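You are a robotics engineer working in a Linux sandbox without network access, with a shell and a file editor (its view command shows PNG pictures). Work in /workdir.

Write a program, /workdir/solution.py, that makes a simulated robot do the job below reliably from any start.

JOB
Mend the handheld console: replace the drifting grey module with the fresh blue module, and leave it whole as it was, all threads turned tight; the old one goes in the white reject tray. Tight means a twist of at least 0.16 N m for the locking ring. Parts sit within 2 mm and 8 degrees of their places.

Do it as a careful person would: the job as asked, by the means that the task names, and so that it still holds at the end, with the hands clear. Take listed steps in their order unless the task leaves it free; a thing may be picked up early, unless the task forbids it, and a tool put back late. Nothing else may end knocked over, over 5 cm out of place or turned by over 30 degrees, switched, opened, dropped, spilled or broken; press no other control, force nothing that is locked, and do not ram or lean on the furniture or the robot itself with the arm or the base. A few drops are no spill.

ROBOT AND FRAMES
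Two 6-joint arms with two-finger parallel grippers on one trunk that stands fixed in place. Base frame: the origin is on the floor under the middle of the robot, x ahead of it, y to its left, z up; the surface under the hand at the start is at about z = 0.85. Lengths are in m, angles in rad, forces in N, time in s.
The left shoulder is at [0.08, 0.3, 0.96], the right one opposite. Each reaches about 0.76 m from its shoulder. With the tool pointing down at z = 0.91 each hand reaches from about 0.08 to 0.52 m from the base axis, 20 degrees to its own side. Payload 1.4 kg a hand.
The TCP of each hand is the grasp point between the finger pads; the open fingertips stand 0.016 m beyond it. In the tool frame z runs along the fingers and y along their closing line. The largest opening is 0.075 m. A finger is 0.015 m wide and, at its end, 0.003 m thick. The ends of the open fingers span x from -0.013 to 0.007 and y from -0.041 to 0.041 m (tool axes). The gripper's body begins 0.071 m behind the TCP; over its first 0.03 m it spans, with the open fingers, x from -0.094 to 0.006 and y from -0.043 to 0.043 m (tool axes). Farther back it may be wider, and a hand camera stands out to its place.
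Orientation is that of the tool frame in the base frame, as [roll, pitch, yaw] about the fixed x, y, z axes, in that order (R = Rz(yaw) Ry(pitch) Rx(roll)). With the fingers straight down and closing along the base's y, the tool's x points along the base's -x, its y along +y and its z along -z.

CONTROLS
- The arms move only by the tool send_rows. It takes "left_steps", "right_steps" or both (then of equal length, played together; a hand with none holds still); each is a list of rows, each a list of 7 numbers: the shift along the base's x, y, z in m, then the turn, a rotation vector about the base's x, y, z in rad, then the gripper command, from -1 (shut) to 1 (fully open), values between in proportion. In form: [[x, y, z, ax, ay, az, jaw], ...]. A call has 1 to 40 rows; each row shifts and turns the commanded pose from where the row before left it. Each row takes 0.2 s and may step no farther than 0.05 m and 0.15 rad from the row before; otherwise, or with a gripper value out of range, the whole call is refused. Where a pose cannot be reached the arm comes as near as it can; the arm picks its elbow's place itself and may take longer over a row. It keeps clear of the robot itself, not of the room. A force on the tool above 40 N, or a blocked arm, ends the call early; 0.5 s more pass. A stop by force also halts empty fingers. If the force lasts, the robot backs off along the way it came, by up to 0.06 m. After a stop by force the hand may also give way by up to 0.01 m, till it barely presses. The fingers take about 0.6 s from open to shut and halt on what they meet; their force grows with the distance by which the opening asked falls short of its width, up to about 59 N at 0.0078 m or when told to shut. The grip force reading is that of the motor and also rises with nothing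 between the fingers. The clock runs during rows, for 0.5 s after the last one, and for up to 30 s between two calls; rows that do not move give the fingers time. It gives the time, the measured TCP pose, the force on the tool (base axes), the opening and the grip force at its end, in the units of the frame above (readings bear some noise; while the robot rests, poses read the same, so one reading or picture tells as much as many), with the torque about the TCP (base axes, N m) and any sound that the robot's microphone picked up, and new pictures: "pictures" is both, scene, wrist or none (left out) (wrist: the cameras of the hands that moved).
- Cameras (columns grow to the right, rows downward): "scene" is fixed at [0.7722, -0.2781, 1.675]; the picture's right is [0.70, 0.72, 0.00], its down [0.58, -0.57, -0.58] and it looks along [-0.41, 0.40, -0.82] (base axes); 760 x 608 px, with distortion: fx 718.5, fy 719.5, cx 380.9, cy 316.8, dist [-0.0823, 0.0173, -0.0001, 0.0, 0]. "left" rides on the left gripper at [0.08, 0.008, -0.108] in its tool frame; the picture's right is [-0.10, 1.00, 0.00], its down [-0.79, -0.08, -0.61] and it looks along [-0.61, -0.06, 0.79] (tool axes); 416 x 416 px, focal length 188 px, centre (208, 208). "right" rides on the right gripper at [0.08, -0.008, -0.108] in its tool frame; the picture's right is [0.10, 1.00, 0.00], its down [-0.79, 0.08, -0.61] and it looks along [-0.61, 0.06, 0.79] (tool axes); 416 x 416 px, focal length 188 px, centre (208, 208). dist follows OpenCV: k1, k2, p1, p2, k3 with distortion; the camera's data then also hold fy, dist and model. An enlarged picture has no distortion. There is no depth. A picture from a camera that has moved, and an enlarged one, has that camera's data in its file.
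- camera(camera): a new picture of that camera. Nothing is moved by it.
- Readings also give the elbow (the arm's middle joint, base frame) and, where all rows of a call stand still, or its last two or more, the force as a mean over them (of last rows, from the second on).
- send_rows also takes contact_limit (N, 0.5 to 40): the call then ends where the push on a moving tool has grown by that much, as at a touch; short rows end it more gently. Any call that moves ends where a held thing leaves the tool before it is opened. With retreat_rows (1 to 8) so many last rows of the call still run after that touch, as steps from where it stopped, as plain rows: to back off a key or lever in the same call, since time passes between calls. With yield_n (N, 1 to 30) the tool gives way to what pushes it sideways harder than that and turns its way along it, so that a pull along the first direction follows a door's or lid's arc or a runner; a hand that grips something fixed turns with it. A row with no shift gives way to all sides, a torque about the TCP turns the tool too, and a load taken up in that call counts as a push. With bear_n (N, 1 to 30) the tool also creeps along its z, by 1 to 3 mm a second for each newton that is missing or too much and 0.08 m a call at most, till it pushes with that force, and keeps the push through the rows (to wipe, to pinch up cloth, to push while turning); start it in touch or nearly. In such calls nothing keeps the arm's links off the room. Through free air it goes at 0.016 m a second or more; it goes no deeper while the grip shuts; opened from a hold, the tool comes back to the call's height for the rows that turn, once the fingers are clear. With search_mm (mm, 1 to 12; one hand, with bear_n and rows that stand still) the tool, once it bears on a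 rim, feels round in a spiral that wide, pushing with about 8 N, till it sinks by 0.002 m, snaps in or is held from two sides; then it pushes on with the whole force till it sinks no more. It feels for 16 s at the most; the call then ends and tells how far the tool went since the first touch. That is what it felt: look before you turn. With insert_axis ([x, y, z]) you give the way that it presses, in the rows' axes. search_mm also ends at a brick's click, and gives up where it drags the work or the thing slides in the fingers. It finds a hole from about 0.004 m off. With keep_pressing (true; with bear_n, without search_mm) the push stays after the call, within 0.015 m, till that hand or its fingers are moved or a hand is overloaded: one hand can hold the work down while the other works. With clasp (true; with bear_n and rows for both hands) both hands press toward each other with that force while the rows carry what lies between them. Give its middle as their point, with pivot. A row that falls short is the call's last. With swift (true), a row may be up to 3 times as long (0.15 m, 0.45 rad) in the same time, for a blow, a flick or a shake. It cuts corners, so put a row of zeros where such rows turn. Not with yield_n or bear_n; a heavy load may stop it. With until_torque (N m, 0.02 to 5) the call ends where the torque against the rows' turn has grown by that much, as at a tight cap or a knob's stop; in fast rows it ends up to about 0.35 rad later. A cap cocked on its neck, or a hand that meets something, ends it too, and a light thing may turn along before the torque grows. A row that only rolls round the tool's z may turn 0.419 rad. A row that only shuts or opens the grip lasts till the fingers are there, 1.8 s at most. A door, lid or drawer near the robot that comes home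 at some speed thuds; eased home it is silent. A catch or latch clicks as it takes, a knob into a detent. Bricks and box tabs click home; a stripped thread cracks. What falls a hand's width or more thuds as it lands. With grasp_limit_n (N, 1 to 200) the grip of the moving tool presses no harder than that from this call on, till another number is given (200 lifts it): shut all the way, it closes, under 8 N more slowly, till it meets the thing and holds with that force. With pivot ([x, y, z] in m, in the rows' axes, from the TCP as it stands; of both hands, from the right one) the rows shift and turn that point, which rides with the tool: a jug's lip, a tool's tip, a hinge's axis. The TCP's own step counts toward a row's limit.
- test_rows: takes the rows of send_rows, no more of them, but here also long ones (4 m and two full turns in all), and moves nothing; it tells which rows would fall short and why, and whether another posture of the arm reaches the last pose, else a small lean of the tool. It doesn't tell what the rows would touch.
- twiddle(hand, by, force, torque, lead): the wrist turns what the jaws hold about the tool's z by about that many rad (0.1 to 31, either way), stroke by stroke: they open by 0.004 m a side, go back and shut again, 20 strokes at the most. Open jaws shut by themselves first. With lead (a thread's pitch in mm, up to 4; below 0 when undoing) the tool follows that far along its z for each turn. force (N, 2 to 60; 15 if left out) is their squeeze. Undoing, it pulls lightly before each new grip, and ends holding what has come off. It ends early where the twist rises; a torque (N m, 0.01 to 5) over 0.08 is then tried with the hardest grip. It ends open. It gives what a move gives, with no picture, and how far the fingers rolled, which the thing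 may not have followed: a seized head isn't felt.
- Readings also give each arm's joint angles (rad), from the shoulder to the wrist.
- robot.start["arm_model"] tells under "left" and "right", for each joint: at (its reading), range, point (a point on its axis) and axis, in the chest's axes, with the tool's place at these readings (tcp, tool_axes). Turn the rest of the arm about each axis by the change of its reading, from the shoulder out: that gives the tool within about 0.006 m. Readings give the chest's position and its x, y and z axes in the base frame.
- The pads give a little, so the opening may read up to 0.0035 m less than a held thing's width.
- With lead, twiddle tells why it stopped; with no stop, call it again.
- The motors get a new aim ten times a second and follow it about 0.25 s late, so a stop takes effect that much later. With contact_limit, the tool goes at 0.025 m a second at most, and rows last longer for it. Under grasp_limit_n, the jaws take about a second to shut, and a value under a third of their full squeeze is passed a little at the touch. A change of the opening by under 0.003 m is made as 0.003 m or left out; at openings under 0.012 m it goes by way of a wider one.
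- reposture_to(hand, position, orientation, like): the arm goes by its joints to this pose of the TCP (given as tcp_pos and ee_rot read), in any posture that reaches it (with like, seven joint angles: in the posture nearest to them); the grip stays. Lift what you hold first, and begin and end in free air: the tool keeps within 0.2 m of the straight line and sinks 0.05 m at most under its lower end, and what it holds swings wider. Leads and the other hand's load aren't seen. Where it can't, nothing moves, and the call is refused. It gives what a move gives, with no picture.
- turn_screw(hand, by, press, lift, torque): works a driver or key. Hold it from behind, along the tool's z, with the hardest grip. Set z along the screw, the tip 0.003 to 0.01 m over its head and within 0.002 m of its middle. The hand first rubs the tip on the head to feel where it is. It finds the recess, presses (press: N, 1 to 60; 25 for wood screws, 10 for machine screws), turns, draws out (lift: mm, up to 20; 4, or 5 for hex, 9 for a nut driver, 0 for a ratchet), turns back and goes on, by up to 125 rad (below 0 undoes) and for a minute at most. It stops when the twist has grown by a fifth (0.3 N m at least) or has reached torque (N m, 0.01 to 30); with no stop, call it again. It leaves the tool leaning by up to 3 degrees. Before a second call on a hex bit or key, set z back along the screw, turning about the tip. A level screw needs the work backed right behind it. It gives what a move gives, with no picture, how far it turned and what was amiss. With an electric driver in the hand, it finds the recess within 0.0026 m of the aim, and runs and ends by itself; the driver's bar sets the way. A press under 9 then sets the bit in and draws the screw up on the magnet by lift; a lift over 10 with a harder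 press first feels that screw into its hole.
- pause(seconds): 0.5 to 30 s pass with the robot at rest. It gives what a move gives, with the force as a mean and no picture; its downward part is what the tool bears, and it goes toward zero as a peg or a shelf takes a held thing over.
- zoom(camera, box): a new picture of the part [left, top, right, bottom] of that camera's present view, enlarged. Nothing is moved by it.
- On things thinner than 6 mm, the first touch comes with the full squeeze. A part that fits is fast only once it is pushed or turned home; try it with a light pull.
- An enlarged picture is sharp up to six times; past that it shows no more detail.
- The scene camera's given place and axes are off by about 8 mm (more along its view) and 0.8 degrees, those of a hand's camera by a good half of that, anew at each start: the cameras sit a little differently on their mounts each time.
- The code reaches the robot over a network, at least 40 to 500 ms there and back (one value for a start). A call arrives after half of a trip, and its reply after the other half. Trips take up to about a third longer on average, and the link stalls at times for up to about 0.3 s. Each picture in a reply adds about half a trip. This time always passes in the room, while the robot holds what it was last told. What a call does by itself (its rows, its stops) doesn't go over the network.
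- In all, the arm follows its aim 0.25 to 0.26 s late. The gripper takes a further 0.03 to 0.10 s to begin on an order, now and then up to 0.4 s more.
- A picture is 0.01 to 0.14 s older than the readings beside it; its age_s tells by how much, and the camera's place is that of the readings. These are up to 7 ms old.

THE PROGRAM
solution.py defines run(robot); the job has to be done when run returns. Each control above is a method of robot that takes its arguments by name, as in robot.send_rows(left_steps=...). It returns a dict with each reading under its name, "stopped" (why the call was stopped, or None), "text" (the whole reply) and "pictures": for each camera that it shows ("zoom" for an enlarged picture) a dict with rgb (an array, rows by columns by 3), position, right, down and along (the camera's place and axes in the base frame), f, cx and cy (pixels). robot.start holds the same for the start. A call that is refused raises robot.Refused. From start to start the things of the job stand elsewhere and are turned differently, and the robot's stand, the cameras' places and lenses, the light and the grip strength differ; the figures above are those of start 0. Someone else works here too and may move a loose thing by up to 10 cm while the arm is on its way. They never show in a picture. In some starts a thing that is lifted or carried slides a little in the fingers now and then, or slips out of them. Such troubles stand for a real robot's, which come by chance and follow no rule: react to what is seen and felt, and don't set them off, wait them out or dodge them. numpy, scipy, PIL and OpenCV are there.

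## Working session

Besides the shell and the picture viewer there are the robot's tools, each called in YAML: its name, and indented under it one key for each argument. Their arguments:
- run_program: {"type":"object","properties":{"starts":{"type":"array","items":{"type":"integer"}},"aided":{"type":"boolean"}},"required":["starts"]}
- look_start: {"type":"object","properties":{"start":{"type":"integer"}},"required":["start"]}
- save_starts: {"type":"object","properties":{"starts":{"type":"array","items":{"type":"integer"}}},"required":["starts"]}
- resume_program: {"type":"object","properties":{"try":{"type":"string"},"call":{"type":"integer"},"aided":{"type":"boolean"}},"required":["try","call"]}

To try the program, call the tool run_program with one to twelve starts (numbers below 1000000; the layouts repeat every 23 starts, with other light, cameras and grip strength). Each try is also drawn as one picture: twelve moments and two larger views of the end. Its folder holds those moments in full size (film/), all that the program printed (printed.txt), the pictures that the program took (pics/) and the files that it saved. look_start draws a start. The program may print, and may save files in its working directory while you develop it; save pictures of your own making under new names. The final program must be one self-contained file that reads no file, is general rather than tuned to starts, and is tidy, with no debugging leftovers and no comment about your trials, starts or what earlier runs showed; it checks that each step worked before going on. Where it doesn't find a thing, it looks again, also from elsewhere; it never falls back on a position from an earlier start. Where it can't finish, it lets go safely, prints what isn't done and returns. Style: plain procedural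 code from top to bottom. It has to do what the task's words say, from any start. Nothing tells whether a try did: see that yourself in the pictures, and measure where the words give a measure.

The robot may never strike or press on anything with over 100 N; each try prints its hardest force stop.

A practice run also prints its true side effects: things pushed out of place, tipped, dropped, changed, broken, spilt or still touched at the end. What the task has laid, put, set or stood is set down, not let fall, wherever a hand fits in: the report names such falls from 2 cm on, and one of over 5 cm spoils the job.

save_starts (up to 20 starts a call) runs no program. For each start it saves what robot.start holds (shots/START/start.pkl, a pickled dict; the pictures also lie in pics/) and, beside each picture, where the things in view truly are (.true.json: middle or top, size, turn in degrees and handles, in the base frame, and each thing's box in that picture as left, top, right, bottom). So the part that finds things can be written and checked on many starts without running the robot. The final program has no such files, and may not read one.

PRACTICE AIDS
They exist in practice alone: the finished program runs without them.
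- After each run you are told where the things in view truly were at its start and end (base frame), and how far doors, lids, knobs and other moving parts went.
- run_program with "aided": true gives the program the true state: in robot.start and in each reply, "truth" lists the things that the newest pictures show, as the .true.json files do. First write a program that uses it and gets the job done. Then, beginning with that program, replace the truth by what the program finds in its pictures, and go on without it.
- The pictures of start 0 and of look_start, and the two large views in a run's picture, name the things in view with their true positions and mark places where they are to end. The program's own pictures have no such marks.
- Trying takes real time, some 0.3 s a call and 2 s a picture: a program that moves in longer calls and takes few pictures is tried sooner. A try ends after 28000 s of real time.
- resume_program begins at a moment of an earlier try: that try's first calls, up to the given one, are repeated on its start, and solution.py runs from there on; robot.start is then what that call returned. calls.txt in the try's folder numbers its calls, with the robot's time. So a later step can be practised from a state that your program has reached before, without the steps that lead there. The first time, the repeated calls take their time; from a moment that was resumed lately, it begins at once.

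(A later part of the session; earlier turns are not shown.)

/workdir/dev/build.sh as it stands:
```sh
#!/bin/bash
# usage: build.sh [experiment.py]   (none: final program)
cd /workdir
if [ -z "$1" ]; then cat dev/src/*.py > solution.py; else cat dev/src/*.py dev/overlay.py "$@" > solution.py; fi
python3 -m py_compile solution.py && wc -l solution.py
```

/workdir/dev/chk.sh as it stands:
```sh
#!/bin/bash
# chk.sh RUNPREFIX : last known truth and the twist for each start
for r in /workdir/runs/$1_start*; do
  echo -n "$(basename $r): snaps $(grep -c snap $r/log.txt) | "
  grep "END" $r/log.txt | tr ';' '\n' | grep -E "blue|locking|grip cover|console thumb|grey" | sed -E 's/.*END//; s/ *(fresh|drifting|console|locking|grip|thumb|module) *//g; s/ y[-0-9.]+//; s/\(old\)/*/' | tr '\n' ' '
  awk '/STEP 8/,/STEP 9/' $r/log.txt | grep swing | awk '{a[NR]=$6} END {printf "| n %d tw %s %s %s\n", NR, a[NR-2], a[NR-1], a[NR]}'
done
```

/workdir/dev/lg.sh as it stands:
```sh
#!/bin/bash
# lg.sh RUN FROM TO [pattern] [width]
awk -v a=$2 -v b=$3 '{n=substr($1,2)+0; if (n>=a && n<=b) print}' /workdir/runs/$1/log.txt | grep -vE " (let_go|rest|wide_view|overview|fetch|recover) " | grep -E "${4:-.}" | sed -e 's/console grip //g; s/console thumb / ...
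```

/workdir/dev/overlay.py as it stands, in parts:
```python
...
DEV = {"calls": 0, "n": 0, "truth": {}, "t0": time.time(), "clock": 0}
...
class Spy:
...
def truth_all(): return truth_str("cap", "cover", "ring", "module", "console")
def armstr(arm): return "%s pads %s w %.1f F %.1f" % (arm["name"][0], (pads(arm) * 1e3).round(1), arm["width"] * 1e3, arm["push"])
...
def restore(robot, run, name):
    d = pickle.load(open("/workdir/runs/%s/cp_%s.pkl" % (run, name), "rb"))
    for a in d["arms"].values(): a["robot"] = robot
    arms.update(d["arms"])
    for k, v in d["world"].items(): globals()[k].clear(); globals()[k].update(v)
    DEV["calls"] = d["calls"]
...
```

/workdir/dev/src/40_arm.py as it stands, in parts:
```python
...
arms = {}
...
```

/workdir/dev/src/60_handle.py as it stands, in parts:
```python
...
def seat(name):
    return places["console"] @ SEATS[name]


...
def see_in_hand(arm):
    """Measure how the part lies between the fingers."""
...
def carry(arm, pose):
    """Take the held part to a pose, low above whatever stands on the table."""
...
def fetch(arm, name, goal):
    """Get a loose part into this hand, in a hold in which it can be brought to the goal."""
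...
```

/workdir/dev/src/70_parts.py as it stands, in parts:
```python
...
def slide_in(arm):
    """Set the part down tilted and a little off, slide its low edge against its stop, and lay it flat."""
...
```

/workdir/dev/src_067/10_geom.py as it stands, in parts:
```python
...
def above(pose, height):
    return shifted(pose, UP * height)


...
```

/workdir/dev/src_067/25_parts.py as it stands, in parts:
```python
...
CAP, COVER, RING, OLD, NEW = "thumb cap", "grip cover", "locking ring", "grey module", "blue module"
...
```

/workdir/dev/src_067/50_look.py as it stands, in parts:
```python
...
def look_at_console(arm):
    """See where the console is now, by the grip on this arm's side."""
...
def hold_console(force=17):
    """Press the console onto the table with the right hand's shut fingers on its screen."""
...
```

run_program:
  starts: [92,94,103,98,99,101,102,104,106,107,108,109]
  aided: true

```text
start 92: the program ran to its end; ended at 629 s after 336 calls; force stops 0; side effects: none; picture: runs/068_start92/film.png
truly, at the start (base frame, m): fresh blue module middle [0.521, 0.292, 0.861], turned 77.0 degrees; console grip cover middle [0.42, 0.111, 0.874], turned -90.0 degrees; console thumb cap middle [0.432, 0.111, 0.887], turned -90.0 degrees; white reject tray top [0.41, -0.185, 0.854], turned -90.0 degrees; spares tray middle [0.41, 0.225, 0.853], turned -90.0 degrees; white reject tray middle [0.41, -0.185, 0.853], turned -90.0 degrees; board brush middle [0.595, -0.2, 0.867], turned -10.0 degrees; rubber stamp middle [0.615, 0.335, 0.889], turned -90.0 degrees; sponge middle [0.6, 0.17, 0.866]; repair ticket middle [0.587, 0.45, 0.85], turned -90.0 degrees; handheld console middle [0.42, 0.02, 0.873], turned -90.0 degrees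; flux-stained main board middle [0.613, -0.05, 0.854], turned -90.0 degrees; scrap tray middle [0.72, 0.25, 0.867], turned -90.0 degrees; new joystick module middle [0.696, 0.16, 0.863], turned -90.0 degrees; worn joystick module middle [0.723, 0.233, 0.863], turned -50.0 degrees; new joystick module middle [0.696, 0.122, 0.863], turned -90.0 degrees
truly, at the end (base frame, m): fresh blue module middle [0.428, 0.112, 0.875], turned -89.0 degrees; console grip cover middle [0.416, 0.112, 0.874], turned -89.0 degrees; console thumb cap middle [0.428, 0.113, 0.887], turned -96.0 degrees; drifting grey module middle [0.411, -0.185, 0.865], turned -90.0 degrees; white reject tray top [0.41, -0.185, 0.854], turned -90.0 degrees; spares tray middle [0.41, 0.225, 0.853], turned -90.0 degrees; white reject tray middle [0.41, -0.185, 0.853], turned -90.0 degrees; rubber stamp middle [0.615, 0.335, 0.889], turned -90.0 degrees; board brush middle [0.595, -0.2, 0.867], turned -10.0 degrees; repair ticket middle [0.587, 0.45, 0.85], turned -90.0 degrees; sponge middle [0.6, 0.17, 0.866]; handheld console middle [0.418, 0.021, 0.873], turned -89.0 degrees; ink pad middle [0.7, 0.445, 0.858], turned -90.0 degrees; flux-stained main board middle [0.613, -0.05, 0.854], turned -90.0 degrees; scrap tray middle [0.72, 0.25, 0.867], turned -90.0 degrees; worn joystick module middle [0.723, 0.272, 0.863], turned -90.0 degrees
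clock 629 calls 336 cpu 38 []

start 94: the program ran to its end; ended at 651 s after 355 calls; force stops 1, the hardest at 40 N; side effects: none; picture: runs/068_start94/film.png
truly, at the start (base frame, m): fresh blue module middle [0.445, 0.32, 0.861], turned 119.0 degrees; console grip cover middle [0.47, 0.111, 0.874], turned -90.0 degrees; console thumb cap middle [0.482, 0.111, 0.887], turned -90.0 degrees; white reject tray top [0.46, -0.185, 0.854], turned -90.0 degrees; spares tray middle [0.46, 0.225, 0.853], turned -90.0 degrees; white reject tray middle [0.46, -0.185, 0.853], turned -90.0 degrees; board brush middle [0.645, -0.2, 0.867], turned -10.0 degrees; rubber stamp middle [0.665, 0.335, 0.889], turned -90.0 degrees; repair ticket middle [0.637, 0.45, 0.85], turned -90.0 degrees; sponge middle [0.65, 0.17, 0.866]; handheld console middle [0.47, 0.02, 0.873], turned -90.0 degrees; flux-stained main board middle [0.663, -0.05, 0.854], turned -90.0 degrees; ink pad middle [0.75, 0.445, 0.858], turned -90.0 degrees; new joystick module middle [0.746, 0.16, 0.863], turned -90.0 degrees; scrap tray middle [0.77, 0.25, 0.867], turned -90.0 degrees; worn joystick module middle [0.773, 0.272, 0.863], turned -90.0 degrees
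truly, at the end (base frame, m): fresh blue module middle [0.471, 0.115, 0.875], turned -87.0 degrees; locking ring middle [0.471, 0.116, 0.872], turned -117.0 degrees; console grip cover middle [0.459, 0.116, 0.874], turned -87.0 degrees; console thumb cap middle [0.471, 0.116, 0.887], turned -94.0 degrees; drifting grey module middle [0.46, -0.185, 0.865], turned -89.0 degrees; white reject tray top [0.46, -0.185, 0.854], turned -90.0 degrees; spares tray middle [0.46, 0.225, 0.853], turned -90.0 degrees; white reject tray middle [0.46, -0.185, 0.853], turned -90.0 degrees; board brush middle [0.645, -0.2, 0.867], turned -10.0 degrees; rubber stamp middle [0.665, 0.335, 0.889], turned -90.0 degrees; repair ticket middle [0.637, 0.45, 0.85], turned -90.0 degrees; handheld console middle [0.464, 0.025, 0.873], turned -87.0 degrees; sponge middle [0.65, 0.17, 0.866]; flux-stained main board middle [0.663, -0.05, 0.854], turned -90.0 degrees; ink pad middle [0.75, 0.445, 0.858], turned -90.0 degrees; scrap tray middle [0.77, 0.25, 0.867], turned -90.0 degrees
clock 651 calls 355 cpu 42 ['stopped in row 9 (right hand): the force on the tool passed its limit at 40 N (the readings are from after the stop); the commanded pose is now the measured one@202']

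start 103: the program ran to its end; ended at 654 s after 366 calls; force stops 0; side effects: none; picture: runs/068_start103/film.png
truly, at the start (base frame, m): fresh blue module middle [0.367, 0.061, 0.861], turned 83.0 degrees; console grip cover middle [0.47, 0.211, 0.874], turned -90.0 degrees; console thumb cap middle [0.482, 0.211, 0.887], turned -90.0 degrees; white reject tray top [0.46, -0.085, 0.854], turned -90.0 degrees; spares tray middle [0.46, 0.325, 0.853], turned -90.0 degrees; handheld console middle [0.47, 0.12, 0.873], turned -90.0 degrees; white reject tray middle [0.46, -0.085, 0.853], turned -90.0 degrees; sponge middle [0.65, 0.27, 0.866]; rubber stamp middle [0.665, 0.435, 0.889], turned -90.0 degrees; board brush middle [0.645, -0.1, 0.867], turned -10.0 degrees; repair ticket middle [0.637, 0.55, 0.85], turned -90.0 degrees; new joystick module middle [0.746, 0.26, 0.863], turned -90.0 degrees; new joystick module middle [0.746, 0.222, 0.863], turned -90.0 degrees; flux-stained main board middle [0.663, 0.05, 0.854], turned -90.0 degrees; new joystick module middle [0.746, 0.184, 0.863], turned -90.0 degrees; scrap tray middle [0.77, 0.35, 0.867], turned -90.0 degrees
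truly, at the end (base frame, m): fresh blue module middle [0.483, 0.212, 0.875], turned -90.0 degrees; console grip cover middle [0.471, 0.214, 0.874], turned -90.0 degrees; console thumb cap middle [0.483, 0.213, 0.887], turned -89.0 degrees; drifting grey module middle [0.458, -0.086, 0.865], turned -90.0 degrees; white reject tray top [0.46, -0.085, 0.854], turned -90.0 degrees; spares tray middle [0.46, 0.325, 0.853], turned -90.0 degrees; handheld console middle [0.471, 0.122, 0.873], turned -90.0 degrees; white reject tray middle [0.46, -0.085, 0.853], turned -90.0 degrees; sponge middle [0.65, 0.27, 0.866]; rubber stamp middle [0.665, 0.435, 0.889], turned -90.0 degrees; board brush middle [0.645, -0.1, 0.867], turned -10.0 degrees; repair ticket middle [0.637, 0.55, 0.85], turned -90.0 degrees; new joystick module middle [0.746, 0.26, 0.863], turned -90.0 degrees; new joystick module middle [0.746, 0.222, 0.863], turned -90.0 degrees; flux-stained main board middle [0.663, 0.05, 0.854], turned -90.0 degrees; new joystick module middle [0.746, 0.184, 0.863], turned -90.0 degrees
truly, parts that move: tweezers leg turns from 0 (shut) to 4 (open) degrees: -0 at the start, -0 to -0 on the way, -0 at the end
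clock 654 calls 366 cpu 40 []

start 98: the program ran to its end; ended at 623 s after 344 calls; force stops 0; side effects: none; picture: runs/068_start98/film.png
truly, at the start (base frame, m): fresh blue module middle [0.373, 0.086, 0.861], turned -174.0 degrees; console grip cover middle [0.47, 0.111, 0.874], turned -90.0 degrees; console thumb cap middle [0.482, 0.111, 0.887], turned -90.0 degrees; white reject tray top [0.46, -0.185, 0.854], turned -90.0 degrees; spares tray middle [0.46, 0.225, 0.853], turned -90.0 degrees; white reject tray middle [0.46, -0.185, 0.853], turned -90.0 degrees; board brush middle [0.645, -0.2, 0.867], turned -10.0 degrees; rubber stamp middle [0.665, 0.335, 0.889], turned -90.0 degrees; sponge middle [0.65, 0.17, 0.866]; repair ticket middle [0.637, 0.45, 0.85], turned -90.0 degrees; handheld console middle [0.47, 0.02, 0.873], turned -90.0 degrees; flux-stained main board middle [0.663, -0.05, 0.854], turned -90.0 degrees; ink pad middle [0.75, 0.445, 0.858], turned -90.0 degrees; new joystick module middle [0.746, 0.16, 0.863], turned -90.0 degrees; scrap tray middle [0.77, 0.25, 0.867], turned -90.0 degrees; new joystick module middle [0.746, 0.122, 0.863], turned -90.0 degrees
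truly, at the end (base frame, m): fresh blue module middle [0.48, 0.111, 0.875], turned -90.0 degrees; locking ring middle [0.48, 0.112, 0.872], turned -40.0 degrees; console grip cover middle [0.468, 0.112, 0.874], turned -90.0 degrees; console thumb cap middle [0.48, 0.112, 0.887], turned -103.0 degrees; drifting grey module middle [0.461, -0.186, 0.865], turned -89.0 degrees; white reject tray top [0.46, -0.185, 0.854], turned -90.0 degrees; spares tray middle [0.46, 0.225, 0.853], turned -90.0 degrees; white reject tray middle [0.46, -0.185, 0.853], turned -90.0 degrees; board brush middle [0.645, -0.2, 0.867], turned -10.0 degrees; rubber stamp middle [0.665, 0.335, 0.889], turned -90.0 degrees; repair ticket middle [0.637, 0.45, 0.85], turned -90.0 degrees; sponge middle [0.65, 0.17, 0.866]; handheld console middle [0.469, 0.021, 0.873], turned -90.0 degrees; flux-stained main board middle [0.663, -0.05, 0.854], turned -90.0 degrees; ink pad middle [0.75, 0.445, 0.858], turned -90.0 degrees; scrap tray middle [0.77, 0.25, 0.867], turned -90.0 degrees
clock 623 calls 344 cpu 37 []

start 99: the program ran to its end; ended at 610 s after 345 calls; force stops 0; side effects: none; picture: runs/068_start99/film.png
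truly, at the start (base frame, m): fresh blue module middle [0.461, 0.326, 0.861], turned -71.0 degrees; console grip cover middle [0.47, 0.111, 0.874], turned -90.0 degrees; console thumb cap middle [0.482, 0.111, 0.887], turned -90.0 degrees; white reject tray top [0.46, -0.185, 0.854], turned -90.0 degrees; spares tray middle [0.46, 0.225, 0.853], turned -90.0 degrees; white reject tray middle [0.46, -0.185, 0.853], turned -90.0 degrees; board brush middle [0.645, -0.2, 0.867], turned -10.0 degrees; rubber stamp middle [0.665, 0.335, 0.889], turned -90.0 degrees; sponge middle [0.65, 0.17, 0.866]; handheld console middle [0.47, 0.02, 0.873], turned -90.0 degrees; flux-stained main board middle [0.663, -0.05, 0.854], turned -90.0 degrees; scrap tray middle [0.77, 0.25, 0.867], turned -90.0 degrees; new joystick module middle [0.746, 0.16, 0.863], turned -90.0 degrees; new joystick module middle [0.746, 0.122, 0.863], turned -90.0 degrees; board tray middle [0.705, -0.05, 0.856], turned -90.0 degrees; new joystick module middle [0.746, 0.084, 0.863], turned -90.0 degrees
truly, at the end (base frame, m): fresh blue module middle [0.48, 0.111, 0.875], turned -90.0 degrees; locking ring middle [0.48, 0.112, 0.872], turned -41.0 degrees; console grip cover middle [0.468, 0.112, 0.874], turned -90.0 degrees; console thumb cap middle [0.48, 0.112, 0.887], turned -80.0 degrees; drifting grey module middle [0.46, -0.186, 0.865], turned -89.0 degrees; white reject tray top [0.46, -0.185, 0.854], turned -90.0 degrees; spares tray middle [0.46, 0.225, 0.853], turned -90.0 degrees; white reject tray middle [0.46, -0.185, 0.853], turned -90.0 degrees; board brush middle [0.645, -0.2, 0.867], turned -10.0 degrees; rubber stamp middle [0.665, 0.335, 0.889], turned -90.0 degrees; repair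 ticket middle [0.637, 0.45, 0.85], turned -90.0 degrees; sponge middle [0.65, 0.17, 0.866]; handheld console middle [0.468, 0.02, 0.873], turned -90.0 degrees; flux-stained main board middle [0.663, -0.05, 0.854], turned -90.0 degrees; ink pad middle [0.75, 0.445, 0.858], turned -90.0 degrees; scrap tray middle [0.77, 0.25, 0.867], turned -90.0 degrees
clock 610 calls 345 cpu 36 []

start 101: the program ran to its end; ended at 666 s after 350 calls; force stops 0; side effects: none; picture: runs/068_start101/film.png
truly, at the start (base frame, m): fresh blue module middle [0.508, 0.242, 0.861], turned 58.0 degrees; console grip cover middle [0.42, 0.061, 0.874], turned -90.0 degrees; console thumb cap middle [0.432, 0.061, 0.887], turned -90.0 degrees; white reject tray top [0.41, -0.235, 0.854], turned -90.0 degrees; white reject tray middle [0.41, -0.235, 0.853], turned -90.0 degrees; spares tray middle [0.41, 0.175, 0.853], turned -90.0 degrees; board brush middle [0.595, -0.25, 0.867], turned -10.0 degrees; rubber stamp middle [0.615, 0.285, 0.889], turned -90.0 degrees; repair ticket middle [0.587, 0.4, 0.85], turned -90.0 degrees; handheld console middle [0.42, -0.03, 0.873], turned -90.0 degrees; sponge middle [0.6, 0.12, 0.866]; flux-stained main board middle [0.613, -0.1, 0.854], turned -90.0 degrees; ink pad middle [0.7, 0.395, 0.858], turned -90.0 degrees; board tray middle [0.655, -0.1, 0.856], turned -90.0 degrees; worn joystick module middle [0.723, 0.222, 0.863], turned -90.0 degrees; scrap tray middle [0.72, 0.2, 0.867], turned -90.0 degrees
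truly, at the end (base frame, m): fresh blue module middle [0.43, 0.06, 0.875], turned -90.0 degrees; console grip cover middle [0.418, 0.061, 0.874], turned -90.0 degrees; console thumb cap middle [0.43, 0.061, 0.887], turned -89.0 degrees; drifting grey module middle [0.411, -0.235, 0.865], turned -90.0 degrees; white reject tray top [0.41, -0.235, 0.854], turned -90.0 degrees; white reject tray middle [0.41, -0.235, 0.853], turned -90.0 degrees; spares tray middle [0.41, 0.175, 0.853], turned -90.0 degrees; board brush middle [0.595, -0.25, 0.867], turned -10.0 degrees; repair ticket middle [0.587, 0.4, 0.85], turned -90.0 degrees; rubber stamp middle [0.615, 0.285, 0.889], turned -90.0 degrees; handheld console middle [0.418, -0.03, 0.873], turned -90.0 degrees; sponge middle [0.6, 0.12, 0.866]; flux-stained main board middle [0.613, -0.1, 0.854], turned -90.0 degrees; ink pad middle [0.7, 0.395, 0.858], turned -90.0 degrees; board tray middle [0.655, -0.1, 0.856], turned -90.0 degrees; worn joystick module middle [0.723, 0.222, 0.863], turned -90.0 degrees
clock 666 calls 350 cpu 37 []

start 102: the program ran to its end; ended at 619 s after 351 calls; force stops 0; side effects: none; picture: runs/068_start102/film.png
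truly, at the start (base frame, m): fresh blue module middle [0.448, 0.319, 0.865], turned -92.0 degrees; console grip cover middle [0.47, 0.161, 0.874], turned -90.0 degrees; console thumb cap middle [0.482, 0.161, 0.887], turned -90.0 degrees; white reject tray top [0.46, -0.135, 0.854], turned -90.0 degrees; spares tray middle [0.465, 0.291, 0.853], turned -129.0 degrees; white reject tray middle [0.46, -0.135, 0.853], turned -90.0 degrees; handheld console middle [0.47, 0.07, 0.873], turned -90.0 degrees; sponge middle [0.65, 0.22, 0.866]; rubber stamp middle [0.665, 0.385, 0.889], turned -90.0 degrees; board brush middle [0.645, -0.15, 0.867], turned -10.0 degrees; repair ticket middle [0.637, 0.5, 0.85], turned -90.0 degrees; new joystick module middle [0.746, 0.21, 0.863], turned -90.0 degrees; new joystick module middle [0.746, 0.172, 0.863], turned -90.0 degrees; scrap tray middle [0.77, 0.3, 0.867], turned -90.0 degrees; worn joystick module middle [0.773, 0.283, 0.863], turned -50.0 degrees; worn joystick module middle [0.773, 0.322, 0.863], turned -90.0 degrees
truly, at the end (base frame, m): fresh blue module middle [0.48, 0.16, 0.875], turned -90.0 degrees; console grip cover middle [0.468, 0.161, 0.874], turned -90.0 degrees; console thumb cap middle [0.48, 0.161, 0.887], turned -92.0 degrees; drifting grey module middle [0.457, -0.136, 0.865], turned -90.0 degrees; white reject tray top [0.46, -0.135, 0.854], turned -90.0 degrees; spares tray middle [0.465, 0.291, 0.853], turned -129.0 degrees; white reject tray middle [0.46, -0.135, 0.853], turned -90.0 degrees; handheld console middle [0.469, 0.07, 0.873], turned -89.0 degrees; sponge middle [0.65, 0.22, 0.866]; rubber stamp middle [0.665, 0.385, 0.889], turned -90.0 degrees; board brush middle [0.645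, -0.15, 0.867], turned -10.0 degrees; repair ticket middle [0.637, 0.5, 0.85], turned -90.0 degrees; new joystick module middle [0.746, 0.21, 0.863], turned -90.0 degrees; scrap tray middle [0.77, 0.3, 0.867], turned -90.0 degrees; new joystick module middle [0.746, 0.172, 0.863], turned -90.0 degrees; worn joystick module middle [0.773, 0.322, 0.863], turned -90.0 degrees
clock 619 calls 351 cpu 42 ['the blue module was not where it should be@169']

start 104: the program ran to its end; ended at 582 s after 323 calls; force stops 0; side effects: none; picture: runs/068_start104/film.png
truly, at the start (base frame, m): fresh blue module middle [0.379, 0.081, 0.861], turned -171.0 degrees; console grip cover middle [0.47, 0.061, 0.874], turned -90.0 degrees; console thumb cap middle [0.482, 0.061, 0.887], turned -90.0 degrees; white reject tray top [0.46, -0.235, 0.854], turned -90.0 degrees; white reject tray middle [0.46, -0.235, 0.853], turned -90.0 degrees; spares tray middle [0.46, 0.175, 0.853], turned -90.0 degrees; board brush middle [0.645, -0.25, 0.867], turned -10.0 degrees; repair ticket middle [0.637, 0.4, 0.85], turned -90.0 degrees; handheld console middle [0.47, -0.03, 0.873], turned -90.0 degrees; rubber stamp middle [0.665, 0.285, 0.889], turned -90.0 degrees; sponge middle [0.65, 0.12, 0.866]; flux-stained main board middle [0.663, -0.1, 0.854], turned -90.0 degrees; board tray middle [0.705, -0.1, 0.856], turned -90.0 degrees; scrap tray middle [0.77, 0.2, 0.867], turned -90.0 degrees; unsoldered main board middle [0.751, -0.1, 0.854], turned -90.0 degrees; new joystick module middle [0.746, 0.034, 0.863], turned -90.0 degrees
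truly, at the end (base frame, m): fresh blue module middle [0.479, 0.06, 0.875], turned -90.0 degrees; locking ring middle [0.479, 0.061, 0.872], turned -113.0 degrees; console grip cover middle [0.467, 0.061, 0.874], turned -90.0 degrees; console thumb cap middle [0.479, 0.061, 0.887], turned -90.0 degrees; drifting grey module middle [0.461, -0.235, 0.865], turned -90.0 degrees; white reject tray top [0.46, -0.235, 0.854], turned -90.0 degrees; white reject tray middle [0.46, -0.235, 0.853], turned -90.0 degrees; spares tray middle [0.46, 0.175, 0.853], turned -90.0 degrees; handheld console middle [0.468, -0.031, 0.873], turned -89.0 degrees; board brush middle [0.645, -0.25, 0.867], turned -10.0 degrees; repair ticket middle [0.637, 0.4, 0.85], turned -90.0 degrees; rubber stamp middle [0.665, 0.285, 0.889], turned -90.0 degrees; sponge middle [0.65, 0.12, 0.866]; flux-stained main board middle [0.663, -0.1, 0.854], turned -90.0 degrees; ink pad middle [0.75, 0.395, 0.858], turned -90.0 degrees; board tray middle [0.705, -0.1, 0.856], turned -90.0 degrees
clock 582 calls 323 cpu 38 []

start 106: the program ran to its end; ended at 617 s after 356 calls; force stops 0; side effects: none; picture: runs/068_start106/film.png
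truly, at the start (base frame, m): fresh blue module middle [0.33, -0.135, 0.861], turned -86.0 degrees; console grip cover middle [0.42, 0.111, 0.874], turned -90.0 degrees; console thumb cap middle [0.432, 0.111, 0.887], turned -90.0 degrees; white reject tray top [0.41, -0.185, 0.854], turned -90.0 degrees; spares tray middle [0.41, 0.225, 0.853], turned -90.0 degrees; white reject tray middle [0.41, -0.185, 0.853], turned -90.0 degrees; board brush middle [0.595, -0.2, 0.867], turned -10.0 degrees; rubber stamp middle [0.615, 0.335, 0.889], turned -90.0 degrees; sponge middle [0.6, 0.17, 0.866]; repair ticket middle [0.587, 0.45, 0.85], turned -90.0 degrees; handheld console middle [0.42, 0.02, 0.873], turned -90.0 degrees; ink pad middle [0.7, 0.445, 0.858], turned -90.0 degrees; flux-stained main board middle [0.613, -0.05, 0.854], turned -90.0 degrees; new joystick module middle [0.696, 0.16, 0.863], turned -90.0 degrees; new joystick module middle [0.696, 0.122, 0.863], turned -90.0 degrees; board tray middle [0.655, -0.05, 0.856], turned -90.0 degrees
truly, at the end (base frame, m): fresh blue module middle [0.429, 0.11, 0.875], turned -89.0 degrees; locking ring middle [0.429, 0.111, 0.872], turned 10.0 degrees; console grip cover middle [0.417, 0.111, 0.874], turned -90.0 degrees; console thumb cap middle [0.429, 0.111, 0.887], turned -91.0 degrees; drifting grey module middle [0.411, -0.185, 0.865], turned -90.0 degrees; white reject tray top [0.41, -0.185, 0.854], turned -90.0 degrees; spares tray middle [0.41, 0.225, 0.853], turned -90.0 degrees; white reject tray middle [0.41, -0.185, 0.853], turned -90.0 degrees; rubber stamp middle [0.615, 0.335, 0.889], turned -90.0 degrees; board brush middle [0.595, -0.2, 0.867], turned -10.0 degrees; repair ticket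 middle [0.587, 0.45, 0.85], turned -90.0 degrees; sponge middle [0.6, 0.17, 0.866]; handheld console middle [0.418, 0.02, 0.873], turned -89.0 degrees; ink pad middle [0.7, 0.445, 0.858], turned -90.0 degrees; flux-stained main board middle [0.613, -0.05, 0.854], turned -90.0 degrees; scrap tray middle [0.72, 0.25, 0.867], turned -90.0 degrees
clock 618 calls 356 cpu 39 ['the locking ring was not where it should be@187', "a pose was out of the left hand's reach@310"]

start 107: the program ran to its end; ended at 630 s after 339 calls; force stops 0; side effects: none; picture: runs/068_start107/film.png
truly, at the start (base frame, m): fresh blue module middle [0.517, 0.078, 0.861], turned 69.0 degrees; console grip cover middle [0.42, 0.061, 0.874], turned -90.0 degrees; console thumb cap middle [0.432, 0.061, 0.887], turned -90.0 degrees; white reject tray top [0.41, -0.235, 0.854], turned -90.0 degrees; white reject tray middle [0.41, -0.235, 0.853], turned -90.0 degrees; spares tray middle [0.41, 0.175, 0.853], turned -90.0 degrees; board brush middle [0.595, -0.25, 0.867], turned -10.0 degrees; rubber stamp middle [0.615, 0.285, 0.889], turned -90.0 degrees; handheld console middle [0.42, -0.03, 0.873], turned -90.0 degrees; sponge middle [0.6, 0.12, 0.866]; flux-stained main board middle [0.613, -0.1, 0.854], turned -90.0 degrees; board tray middle [0.655, -0.1, 0.856], turned -90.0 degrees; unsoldered main board middle [0.701, -0.1, 0.854], turned -90.0 degrees; new joystick module middle [0.696, 0.072, 0.863], turned -90.0 degrees; new thumb cap middle [0.742, 0.11, 0.861], turned -90.0 degrees; parts tray middle [0.72, 0.07, 0.861], turned -90.0 degrees
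truly, at the end (base frame, m): fresh blue module middle [0.429, 0.061, 0.875], turned -89.0 degrees; console grip cover middle [0.417, 0.062, 0.874], turned -90.0 degrees; console thumb cap middle [0.429, 0.062, 0.887], turned -90.0 degrees; drifting grey module middle [0.411, -0.236, 0.865], turned -89.0 degrees; white reject tray top [0.41, -0.235, 0.854], turned -90.0 degrees; white reject tray middle [0.41, -0.235, 0.853], turned -90.0 degrees; spares tray middle [0.41, 0.175, 0.853], turned -90.0 degrees; board brush middle [0.595, -0.25, 0.867], turned -10.0 degrees; rubber stamp middle [0.615, 0.285, 0.889], turned -90.0 degrees; handheld console middle [0.419, -0.029, 0.873], turned -89.0 degrees; sponge middle [0.6, 0.12, 0.866]; flux-stained main board middle [0.613, -0.1, 0.854], turned -90.0 degrees; ink pad middle [0.7, 0.395, 0.858], turned -90.0 degrees; board tray middle [0.655, -0.1, 0.856], turned -90.0 degrees; scrap tray middle [0.72, 0.2, 0.867], turned -90.0 degrees; unsoldered main board middle [0.701, -0.1, 0.854], turned -90.0 degrees
clock 630 calls 339 cpu 41 []

start 108: the program ran to its end; ended at 576 s after 332 calls; force stops 0; side effects: none; picture: runs/068_start108/film.png
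truly, at the start (base frame, m): fresh blue module middle [0.336, 0.139, 0.861], turned -115.0 degrees; console grip cover middle [0.42, 0.111, 0.874], turned -90.0 degrees; console thumb cap middle [0.432, 0.111, 0.887], turned -90.0 degrees; white reject tray top [0.41, -0.185, 0.854], turned -90.0 degrees; spares tray middle [0.41, 0.225, 0.853], turned -90.0 degrees; white reject tray middle [0.41, -0.185, 0.853], turned -90.0 degrees; rubber stamp middle [0.615, 0.335, 0.889], turned -90.0 degrees; board brush middle [0.595, -0.2, 0.867], turned -10.0 degrees; sponge middle [0.6, 0.17, 0.866]; repair ticket middle [0.587, 0.45, 0.85], turned -90.0 degrees; handheld console middle [0.42, 0.02, 0.873], turned -90.0 degrees; flux-stained main board middle [0.613, -0.05, 0.854], turned -90.0 degrees; board tray middle [0.655, -0.05, 0.856], turned -90.0 degrees; new joystick module middle [0.696, 0.084, 0.863], turned -90.0 degrees; parts tray middle [0.72, 0.12, 0.861], turned -90.0 degrees; new thumb cap middle [0.742, 0.16, 0.861], turned -90.0 degrees
truly, at the end (base frame, m): fresh blue module middle [0.428, 0.111, 0.875], turned -89.0 degrees; locking ring middle [0.428, 0.112, 0.872], turned -27.0 degrees; console grip cover middle [0.416, 0.112, 0.874], turned -89.0 degrees; console thumb cap middle [0.428, 0.112, 0.887], turned -76.0 degrees; drifting grey module middle [0.41, -0.185, 0.865], turned -89.0 degrees; white reject tray top [0.41, -0.185, 0.854], turned -90.0 degrees; spares tray middle [0.41, 0.225, 0.853], turned -90.0 degrees; white reject tray middle [0.41, -0.185, 0.853], turned -90.0 degrees; rubber stamp middle [0.615, 0.335, 0.889], turned -90.0 degrees; board brush middle [0.595, -0.2, 0.867], turned -10.0 degrees; repair ticket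 middle [0.587, 0.45, 0.85], turned -90.0 degrees; sponge middle [0.6, 0.17, 0.866]; handheld console middle [0.418, 0.021, 0.873], turned -89.0 degrees; ink pad middle [0.7, 0.445, 0.858], turned -90.0 degrees; flux-stained main board middle [0.613, -0.05, 0.854], turned -90.0 degrees; scrap tray middle [0.72, 0.25, 0.867], turned -90.0 degrees
clock 576 calls 332 cpu 38 []

start 109: the program ran to its end; ended at 629 s after 344 calls; force stops 0; side effects: none; picture: runs/068_start109/film.png
truly, at the start (base frame, m): fresh blue module middle [0.377, 0.031, 0.861], turned -139.0 degrees; console grip cover middle [0.47, 0.111, 0.874], turned -90.0 degrees; console thumb cap middle [0.482, 0.111, 0.887], turned -90.0 degrees; white reject tray top [0.46, -0.185, 0.854], turned -90.0 degrees; spares tray middle [0.46, 0.225, 0.853], turned -90.0 degrees; white reject tray middle [0.46, -0.185, 0.853], turned -90.0 degrees; board brush middle [0.645, -0.2, 0.867], turned -10.0 degrees; rubber stamp middle [0.665, 0.335, 0.889], turned -90.0 degrees; repair ticket middle [0.637, 0.45, 0.85], turned -90.0 degrees; sponge middle [0.65, 0.17, 0.866]; handheld console middle [0.47, 0.02, 0.873], turned -90.0 degrees; flux-stained main board middle [0.663, -0.05, 0.854], turned -90.0 degrees; ink pad middle [0.75, 0.445, 0.858], turned -90.0 degrees; new joystick module middle [0.746, 0.16, 0.863], turned -90.0 degrees; scrap tray middle [0.77, 0.25, 0.867], turned -90.0 degrees; new joystick module middle [0.746, 0.122, 0.863], turned -90.0 degrees
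truly, at the end (base frame, m): fresh blue module middle [0.479, 0.112, 0.875], turned -89.0 degrees; console grip cover middle [0.467, 0.113, 0.874], turned -90.0 degrees; console thumb cap middle [0.479, 0.113, 0.887], turned -89.0 degrees; drifting grey module middle [0.459, -0.186, 0.865], turned -90.0 degrees; white reject tray top [0.46, -0.185, 0.854], turned -90.0 degrees; spares tray middle [0.46, 0.225, 0.853], turned -90.0 degrees; white reject tray middle [0.46, -0.185, 0.853], turned -90.0 degrees; rubber stamp middle [0.665, 0.335, 0.889], turned -90.0 degrees; repair ticket middle [0.637, 0.45, 0.85], turned -90.0 degrees; board brush middle [0.645, -0.2, 0.867], turned -10.0 degrees; handheld console middle [0.468, 0.021, 0.873], turned -89.0 degrees; sponge middle [0.65, 0.17, 0.866]; ink pad middle [0.75, 0.445, 0.858], turned -90.0 degrees; flux-stained main board middle [0.663, -0.05, 0.854], turned -90.0 degrees; new joystick module middle [0.746, 0.16, 0.863], turned -90.0 degrees; scrap tray middle [0.77, 0.25, 0.867], turned -90.0 degrees
clock 629 calls 344 cpu 37 []
```

```bash
cd /workdir; dev/chk.sh 068 | cut -c1-230; dev/lg.sh 068_start94 186 212 . 210;  grep -E "^(19[6-9]|20[0-4]) " runs/068_start94/forces.txt | cut -c1-200
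```

```text
068_start101: snaps 3 | blue[430, 60, 875] t0* cover [418, 61, 874] t0* cap [430, 61, 887] t0* ring [430, 61, 872] t0* grey[411, -235, 865] t0* | n 68 tw 0.30 0.34 0.40
068_start102: snaps 3 | blue[480, 160, 875] t0* cover [468, 161, 874] t0* cap [480, 161, 887] t0* ring [480, 161, 872] t0* grey[457, -136, 865] t0* | n 67 tw 0.35 0.33 0.41
068_start103: snaps 3 | blue[483, 212, 875] t0* cover [471, 214, 874] t0* cap [483, 213, 887] t0* ring [483, 213, 872] t0* grey[458, -86, 865] t0* | n 69 tw 0.38 0.32 0.42
068_start104: snaps 3 | blue[479, 60, 875] t0* cover [467, 61, 874] t0* cap [479, 61, 887] t0* ring [479, 61, 872] t0* grey[461, -235, 865] t0* | n 63 tw 0.27 0.30 0.39
068_start106: snaps 3 | blue[429, 110, 875] t0* cover [417, 111, 874] t0* cap [429, 111, 887] t0* ring [429, 111, 872] t0* grey[411, -185, 865] t0* | n 73 tw 0.34 0.33 0.44
068_start107: snaps 3 | blue[429, 61, 875] t0* cover [417, 62, 874] t0* cap [429, 62, 887] t0* ring [429, 62, 872] t0* grey[411, -236, 865] t0* | n 66 tw 0.31 0.32 0.38
068_start108: snaps 3 | blue[428, 111, 875] t0* cover [416, 112, 874] t0* cap [428, 112, 887] t0* ring [428, 112, 872] t0* grey[410, -185, 865] t0* | n 65 tw 0.29 0.37 0.35
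068_start109: snaps 3 | blue[479, 112, 875] t0* cover [467, 113, 874] t0* cap [479, 113, 887] t0* ring [479, 113, 872] t0* grey[459, -186, 865] t0* | n 71 tw 0.28 0.34 0.50
068_start92: snaps 3 | blue[428, 112, 875] t0* cover [416, 112, 874] t0* cap [428, 113, 887] t0* ring [428, 113, 872] t0* grey[411, -185, 865] t0* | n 65 tw 0.32 0.32 0.39
068_start94: snaps 3 | blue[471, 115, 875] t0* cover [459, 116, 874] t0* cap [471, 116, 887] t0* ring [471, 116, 872] t0* grey[460, -185, 865] t0* | n 67 tw 0.30 0.33 0.36
068_start98: snaps 3 | blue[480, 111, 875] t0* cover [468, 112, 874] t0* cap [480, 112, 887] t0* ring [480, 112, 872] t0* grey[461, -186, 865] t0* | n 73 tw 0.33 0.31 0.51
068_start99: snaps 3 | blue[480, 111, 875] t0* cover [468, 112, 874] t0* cap [480, 112, 887] t0* ring [480, 112, 872] t0* grey[460, -186, 865] t0* | n 71 tw 0.29 0.30 0.64
[186 374] slide_in h 1.5 rel (-2.8 0.7 1.5 | 0.0 0.8 -0.1)
[187 376] >> None heard: snap
[188 379] push_home True h 0.6
[190 382] ==== STEP 7 put on the locking ring | blue module [482, 111, 903] y-89.0 t1(old); cover [476, 427, 860] y-90.0 t0(old); cap [493, 318, 859] y-90.0 t0(old); console [469, 20, 873] y-90.0 t0(old); locki
[191 386] travel l pads [404.2 330.4 900.8] w 74.9 F -0.3 err (-0.1 -1.8 -1.1 | -0.1 0.3 -0.3)
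[192 386] rec#43 lockingring q=0.85 (404.6 332.3 849.3 | 0.2 0.7 -3.9) d(0.2 -0.0 0.3 | 0.3 0.7 -3.4)
[192 386] note_place locking ring (404.6 332.3 849.3 | 0.2 0.7 -3.9) | locking ring [394, 331, 858] y-34.0 t0
[192 386] locate locking ring True (404.6 332.3 849.3 | 0.0 0.0 -3.9) | locking ring [394, 331, 858] y-34.0 t0
[194 390] move l pads [403.5 331.5 862.2] w 63.7 F 0.0 err (-1.1 -0.7 -0.1 | -0.2 0.1 -0.0)
[195 392] take_hold l pads [403.9 331.7 862.2] w 44.4 F -0.3
[196 393] move l pads [405.4 331.7 879.5] w 44.4 F 0.4 err (1.5 -0.0 2.2 | 0.1 -0.5 -0.1)
[197 393] fit#44 lockingring q=0.81 (406.8 330.5 866.3 | 0.6 -0.4 -4.6) d(1.3 -1.2 -0.1 | 0.6 0.0 -0.5)
[197 393] see_in_hand True l pads [405.4 331.7 879.5] w 44.4 F 0.4 part (406.8 330.5 866.3 | 0.6 -0.4 -4.6) hold (-1.4 1.2 13.1 | -0.6 -20.1 0.7) | locking ring [396, 331, 876] y-34.0 t1
[198 398] carry l pads [492.7 111.6 907.4] w 44.4 F 1.8 part (494.1 110.4 894.2 | 0.2 0.0 -0.4) err (1.3 1.4 -0.1 | 0.2 0.0 0.1)
[198 398] hold_console r pads [476.4 -8.6 869.7] w 0.0 F 16.6
[199 398] fit#45 lockingring q=0.83 (494.1 110.5 894.2 | 0.4 0.1 -0.8) d(0.1 0.0 -0.0 | 0.2 0.1 -0.4)
[199 398] see_in_hand True l pads [492.7 111.6 907.4] w 44.4 F 1.8 part (494.1 110.5 894.2 | 0.4 0.1 -0.8) hold (-1.5 1.2 13.2 | -0.8 -20.1 1.1) | locking ring [482, 112, 902] y-30.0 t0
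[200 398] fit#46 shape15 q=0.95 (490.7 110.3 864.5 | 0.1 0.1 0.0) d(-2.1 1.2 0.2 | 0.1 0.1 0.6)
[200 398] look_at_console (490.7 110.3 864.5 | 0.0 0.0 0.0) cover [476, 427, 860] y-90.0 t0; cap [493, 318, 859] y-90.0 t0; console [468, 21, 873] y-89.0 t0
[201 401] move l pads [485.7 111.9 889. ] w 44.4 F 0.3 err (-0.8 0.4 -0.1 | -0.0 -0.1 0.1)
[202 404] >> stopped in row 9 (right hand): the force on the tool passed its limit at 40 N (the readings are from after the stop); the commanded pose is now the measured one stopped in row 9 (right hand): the f
[202 404] !! TROUBLE in slide_in : stopped in row 9 (right hand): the force on the tool passed its limit at 40 N (the readings are from after the stop); the commanded pose is now the measured one | blue module 
[206 412] travel r pads [ 358. -323.5 956.7] w 15.0 F -0.5 err (-2.0 -3.2 -3.3 | -1.4 -0.0 -0.1)
[207 414] carry l pads [489.3 110.7 906.9] w 44.4 F -0.9 part (490.8 109.5 893.8 | 0.1 -0.2 -0.1) err (0.2 -0.8 -0.7 | 0.1 -0.2 -0.2)
[208 418] travel r pads [479.2 -8.2 916.4] w 0.0 F 0.3 err (0.5 -2.4 -2.0 | -0.7 0.2 -0.1)
[209 418] fit#47 RIGHT_GRIP q=0.21 (489.0 -70.7 864.0 | -0.1 0.2 1.2) d(-1.8 1.0 -0.4 | -0.1 0.2 1.2)
[209 418] rec#48 RIGHT_GRIP q=0.96 (488.9 -66.5 864.0 | 0.0 0.1 1.7) d(-1.8 5.1 -0.5 | 0.0 0.1 9.7)
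[209 418] look_at_console (490.7 110.3 864.5 | 0.0 0.0 0.0) cover [476, 427, 860] y-90.0 t0; cap [493, 318, 859] y-90.0 t0; console [465, 24, 873] y-88.0 t0
[210 421] move r pads [478. -8.4 889.1] w 0.0 F -0.5 err (-0.6 -2.6 -4.3 | -0.8 0.7 -0.1)
[212 426] hold_console r pads [476.6 -9.9 869.9] w 0.0 F 17.3
196 393.3 l 3 l F[0.9, 0.3, 0.4] T[0.0, -0.03, 0.02] w44.4 g53 r F[0.7, -0.1, 17.0] T[0.02, 0.06, 0.04] w0.0 g41
198 398.3 l 20 l F[2.6, -1.3, 1.8] T[0.01, 0.02, 0.0] w44.4 g53 r F[0.7, 0.2, 16.6] T[0.0, 0.06, 0.04] w0.0 g41
201 401.2 l 7 l F[-0.4, 1.3, 0.3] T[0.01, 0.04, -0.02] w44.4 g53 r F[0.6, 0.0, 16.9] T[0.04, -0.01, 0.02] w0.0 g41
202 403.6 l 28 l F[-2.2, 1.6, -2.1] T[-0.08, -0.01, 0.0] w44.4 g52 r F[1.1, 0.8, 1.1] T[0.07, -0.04, 0.0] w0.0 g0
203 404.6 l 2 l F[-1.8, 1.0, -1.6] T[-0.02, -0.02, 0.0] w44.4 g53 r F[0.2, 0.4, 0.8] T[0.06, 0.02, -0.02] w0.0 g0
204 405.9 r 2 l F[-1.6, 0.6, -0.7] T[0.04, -0.03, 0.07] w44.4 g53 r F[1.6, 0.2, 1.5] T[0.1, -0.03, -0.03] w15.0 g0
```

```bash
cd /workdir && ls runs/068_start94 runs/068_start94/film; sed -n 200,204p runs/068_start94/calls.txt | cut -c1-600; grep -n "^\[202" runs/068_start94/log.txt | cut -c1-700; grep -l "passed its limit" runs/0[456]*/log.txt
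```

```text
runs/068_start94:
calls.txt
cp_0.pkl
cp_1.pkl
cp_10.pkl
cp_11.pkl
cp_2.pkl
cp_3.pkl
cp_4.pkl
cp_5.pkl
cp_6.pkl
cp_7.pkl
cp_8.pkl
cp_9.pkl
film
film.png
fits
forces.txt
log.txt
pics
printed.txt
solution.py
wide

runs/068_start94/film:
00_0s.png
01_22s.png
02_58s.png
03_99s.png
04_131s.png
05_164s.png
06_209s.png
07_261s.png
08_310s.png
09_442s.png
10_546s.png
11_651s.png
200 398.7 s zoom
201 401.2 s send_rows
202 403.6 s send_rows
203 404.6 s send_rows
204 405.9 s send_rows
262:[202 404]    >> stopped in row 9 (right hand): the force on the tool passed its limit at 40 N (the readings are from after the stop); the commanded pose is now the measured one stopped in row 9 (right hand): the force on the tool passed its limit at 40 N (the readings are from after the stop); the commanded pose is now the measured one
263:[202 404] !! TROUBLE in slide_in : stopped in row 9 (right hand): the force on the tool passed its limit at 40 N (the readings are from after the stop); the commanded pose is now the measured one | fresh blue module [479, 111, 875] y-89.0 t0(old); console grip cover [476, 427, 860] y-90.0 t0(old); console thumb cap [493, 318, 859] y-90.0 t0(old); handheld console [468, 21, 873] y-89.0 t0(old); worn joystick module [773, 272, 863] y-90.0 t0(old); new joystick module [746, 160, 863] y-90.0 t0(old); locking ring [482, 112, 902] y-30.0 t0(old); drifting grey module [460, -185, 865] y-89.0 t0(old)
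runs/045_start10/log.txt
runs/057_start4/log.txt
runs/058_start0/log.txt
runs/058_start7/log.txt
runs/068_start94/log.txt
```

```bash
cd /workdir && for r in 045_start10 057_start4 058_start0 058_start7; do grep "TROUBLE.*passed its limit" runs/$r/log.txt | cut -c1-160; done; sed -n 150,175p dev/overlay.py; cat > dev/f1.py <<'E'

def run(robot):
    spy = Spy(robot)
    restore(spy, "068_start94", "7")
    left, right = arms["left"], arms["right"]
    print("start", robot.start["clock"], armstr(left), armstr(right))
    fetch(left, RING, seat(RING))
    carry(left, above(seat(RING), 0.03))
    hold_console(); see_in_hand(left); look_at_console(left)
    inner = globals()["play"]
    def slow(arm, path, opening=None, **o):
        for i in range(0, len(path), 2):
            inner(arm, path[i:i + 2], opening, **o)
            r = DEV["last"]
            print(i, r["left_ft_force"], r["right_ft_force"], armstr(left), armstr(right))
    if os.environ.get("SLOW") or 0: globals()["play"] = slow
    try: slide_in(left)
    except Trouble as t: print(t)
    print(armstr(left), armstr(right))
    spy.camera(camera="scene"); spy.camera(camera="right"); spy.camera(camera="left")
    print(truth_all())
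E
dev/build.sh dev/f1.py
```

```text
[195 362] !! TROUBLE in slide_in : stopped in row 14 (right hand): the force on the tool passed its limit at 40 N (the readings are from after the stop); the co
[125 254] !! TROUBLE in pull : stopped in row 4 (right hand): the force on the tool passed its limit at 40 N (the readings are from after the stop); the command
[118 286] !! TROUBLE in pull : stopped in row 2 (right hand): the force on the tool passed its limit at 40 N (the readings are from after the stop); the command
        import traceback; tb = traceback.format_exc(); log(tb); print(tb[-900:])
    log("END", truth_all())
    print("clock %.0f calls %d cpu %.0f" % (DEV["clock"], DEV["calls"], time.process_time()), DEV["troubles"])
1825 solution.py
```

resume_program:
  try: "068_start94"
  call: 190
  aided: true

```text
start 94: the program ran to its end; ended at 408 s after 15 calls; force stops 0; side effects: handheld is still touched; handheld ring is still touched; picture: runs/069_start94/film.png
truly, at the start (base frame, m): fresh blue module middle [0.445, 0.32, 0.861], turned 119.0 degrees; console grip cover middle [0.47, 0.111, 0.874], turned -90.0 degrees; console thumb cap middle [0.482, 0.111, 0.887], turned -90.0 degrees; white reject tray top [0.46, -0.185, 0.854], turned -90.0 degrees; spares tray middle [0.46, 0.225, 0.853], turned -90.0 degrees; white reject tray middle [0.46, -0.185, 0.853], turned -90.0 degrees; board brush middle [0.645, -0.2, 0.867], turned -10.0 degrees; rubber stamp middle [0.665, 0.335, 0.889], turned -90.0 degrees; repair ticket middle [0.637, 0.45, 0.85], turned -90.0 degrees; sponge middle [0.65, 0.17, 0.866]; handheld console middle [0.47, 0.02, 0.873], turned -90.0 degrees; flux-stained main board middle [0.663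, -0.05, 0.854], turned -90.0 degrees; ink pad middle [0.75, 0.445, 0.858], turned -90.0 degrees; new joystick module middle [0.746, 0.16, 0.863], turned -90.0 degrees; scrap tray middle [0.77, 0.25, 0.867], turned -90.0 degrees; worn joystick module middle [0.773, 0.272, 0.863], turned -90.0 degrees
truly, at the end (base frame, m): fresh blue module middle [0.477, 0.111, 0.875], turned -89.0 degrees; locking ring middle [0.477, 0.112, 0.874], turned -30.0 degrees; console grip cover middle [0.476, 0.427, 0.86], turned -90.0 degrees; console thumb cap middle [0.493, 0.318, 0.859], turned -90.0 degrees; drifting grey module middle [0.46, -0.185, 0.865], turned -89.0 degrees; white reject tray top [0.46, -0.185, 0.854], turned -90.0 degrees; handheld console middle [0.467, 0.021, 0.873], turned -89.0 degrees; spares tray middle [0.46, 0.225, 0.853], turned -90.0 degrees; white reject tray middle [0.46, -0.185, 0.853], turned -90.0 degrees; sponge middle [0.65, 0.17, 0.866]; flux-stained main board middle [0.663, -0.05, 0.854], turned -90.0 degrees; board tray middle [0.705, -0.05, 0.856], turned -90.0 degrees; board brush middle [0.645, -0.2, 0.867], turned -10.0 degrees; new joystick module middle [0.746, 0.122, 0.863], turned -90.0 degrees; new joystick module middle [0.746, 0.084, 0.863], turned -90.0 degrees; new joystick module middle [0.746, 0.16, 0.863], turned -90.0 degrees
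truly, parts that move: flux remover spray trigger turns from 0 (shut) to 20 (open) degrees: -0 at the start, -0 to -0 on the way, -0 at the end
start 381.9 l pads [491.6 109.5 912.7] w 40.9 F -1.4 r pads [476.5  -8.6 869.7] w 0.0 F 17.4
l pads [487.5 112.  879. ] w 44.4 F 0.4 r pads [476.   -8.6 869.7] w 0.0 F 16.8
fresh blue module [477, 111, 875] y-89.0 t0; locking ring [477, 112, 874] y-30.0 t0; console grip cover [476, 427, 860] y-90.0 t0; console thumb cap [493, 318, 859] y-90.0 t0; handheld console [467, 21, 873] y-89.0 t0; new joystick module [746, 160, 863] y-90.0 t0; drifting grey module [460, -185, 865] y-89.0 t0
```

```bash
cd /workdir && for r in 068_start108 068_start98 068_start99; do echo $r; grep -E "thumb ?cap|feel_for|push_home" runs/$r/log.txt | grep -E "see_in_hand|note_place|feel_for" | sed -E 's/new thumb cap[^;]*;?//g; s/console thumb //; s/l pads \[[^]]*\]//' | cut -c1-200; done
```

```text
068_start108
[44 94] see_in_hand True  w 18.9 F 0.8 part (446.7 317.3 863.9 | -0.2 0.1 -0.6) hold (-0.1 0.3 13.5 | 0.0 -14.1 0.2) | cap [441, 318, 873] y-90.0 t1; 
[48 99] note_place thumb cap (443.8 318.2 849.7 | 0.4 -0.0 -0.0) | cap [439, 319, 859] y-90.0 t0; 
[308 536] note_place thumb cap (443.7 318.6 850.2 | 0.3 -0.2 -0.4) | cap [439, 319, 859] y-90.0 t0; 
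[313 543] see_in_hand True  w 11.2 F -2.0 part (447.2 318.8 862.9 | -0.1 0.7 -1.3) hold (-2.5 0.3 16.6 | 0.1 -14.9 0.8) | cap [441, 319, 873] y-78.0 t1; 
[315 548] see_in_hand True  w 18.5 F -1.4 part (434.5 110.5 894.6 | -0.1 -0.2 0.6) hold (-2.3 0.3 16.5 | 0.6 -14.6 0.5) | cap [429, 113, 904] y-76.0 t0; 
[319 553] feel_for_stick h 1.2 rel (-0.0 0.6 1.2 | 0.0 0.2 0.1)
068_start98
[44 97] see_in_hand True  w 18.9 F -0.9 part (494.0 314.0 861.7 | -0.3 0.3 -1.2) hold (0.2 1.4 15.2 | 0.3 -20.1 -0.1) | cap [492, 315, 872] y-90.0 t1
[48 102] note_place thumb cap (493.8 315.6 849.0 | 0.5 0.2 -0.5) | cap [493, 317, 859] y-90.0 t0
[319 579] note_place thumb cap (494.1 315.7 849.3 | 0.4 -0.0 -1.0) | cap [493, 317, 859] y-90.0 t0
[325 588] see_in_hand True  w 11.1 F 1.8 part (496.2 314.0 864.3 | -0.7 -1.1 -2.1) hold (-1.0 1.6 18.1 | 0.6 -19.0 0.7) | cap [495, 314, 875] y-105.0 t2
[327 592] see_in_hand True  w 18.5 F 0.7 part (483.8 108.5 896.8 | -0.7 1.2 -1.1) hold (-1.6 1.3 18.3 | 1.5 -20.4 0.7) | cap [482, 112, 906] y-103.0 t1
[331 598] feel_for_stick h 1.2 rel (-0.9 -0.3 1.2 | 0.0 0.3 -0.1)
068_start99
[44 94] see_in_hand True  w 18.9 F -1.6 part (514.8 323.1 862.9 | -0.2 0.5 -0.6) hold (0.5 0.9 15.6 | 0.3 -20.2 -0.1) | cap [511, 326, 873] y-90.0 t1; used thumb cap [828, -60, 859] y-90.0 t0(old)
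[48 99] note_place thumb cap (515.8 325.3 849.0 | 0.5 0.2 -0.5) | cap [512, 328, 859] y-90.0 t0; used thumb cap [828, -60, 859] y-90.0 t0(old)
[321 567] note_place thumb cap (516.0 325.7 849.2 | 0.5 0.1 -1.1) | cap [512, 328, 859] y-90.0 t0; used thumb cap [828, -60, 859] y-90.0 t0(old)
[326 574] see_in_hand True  w 10.5 F -0.2 part (517.4 324.7 863.8 | 1.8 0.0 -3.7) hold (0.6 1.0 17.7 | -2.0 -20.1 3.4) | cap [514, 327, 874] y-84.0 t2; used thumb cap [828, -60, 859] y-90.0 t0(old)
[328 579] see_in_hand True  w 18.5 F 1.6 part (487.2 107.2 896.9 | -0.1 0.1 -0.6) hold (0.5 1.0 17.7 | -1.8 -20.3 3.2) | cap [483, 112, 906] y-80.0 t0; used thumb cap [828, -60, 859] y-90.0 t0(old)
[332 585] feel_for_stick h 1.3 rel (-0.7 -0.6 1.3 | -0.0 0.0 -0.1)
```

```bash
cd /workdir && dev/build.sh dev/full.py && cp -r dev/src dev/src_068
```

```text
1805 solution.py
```

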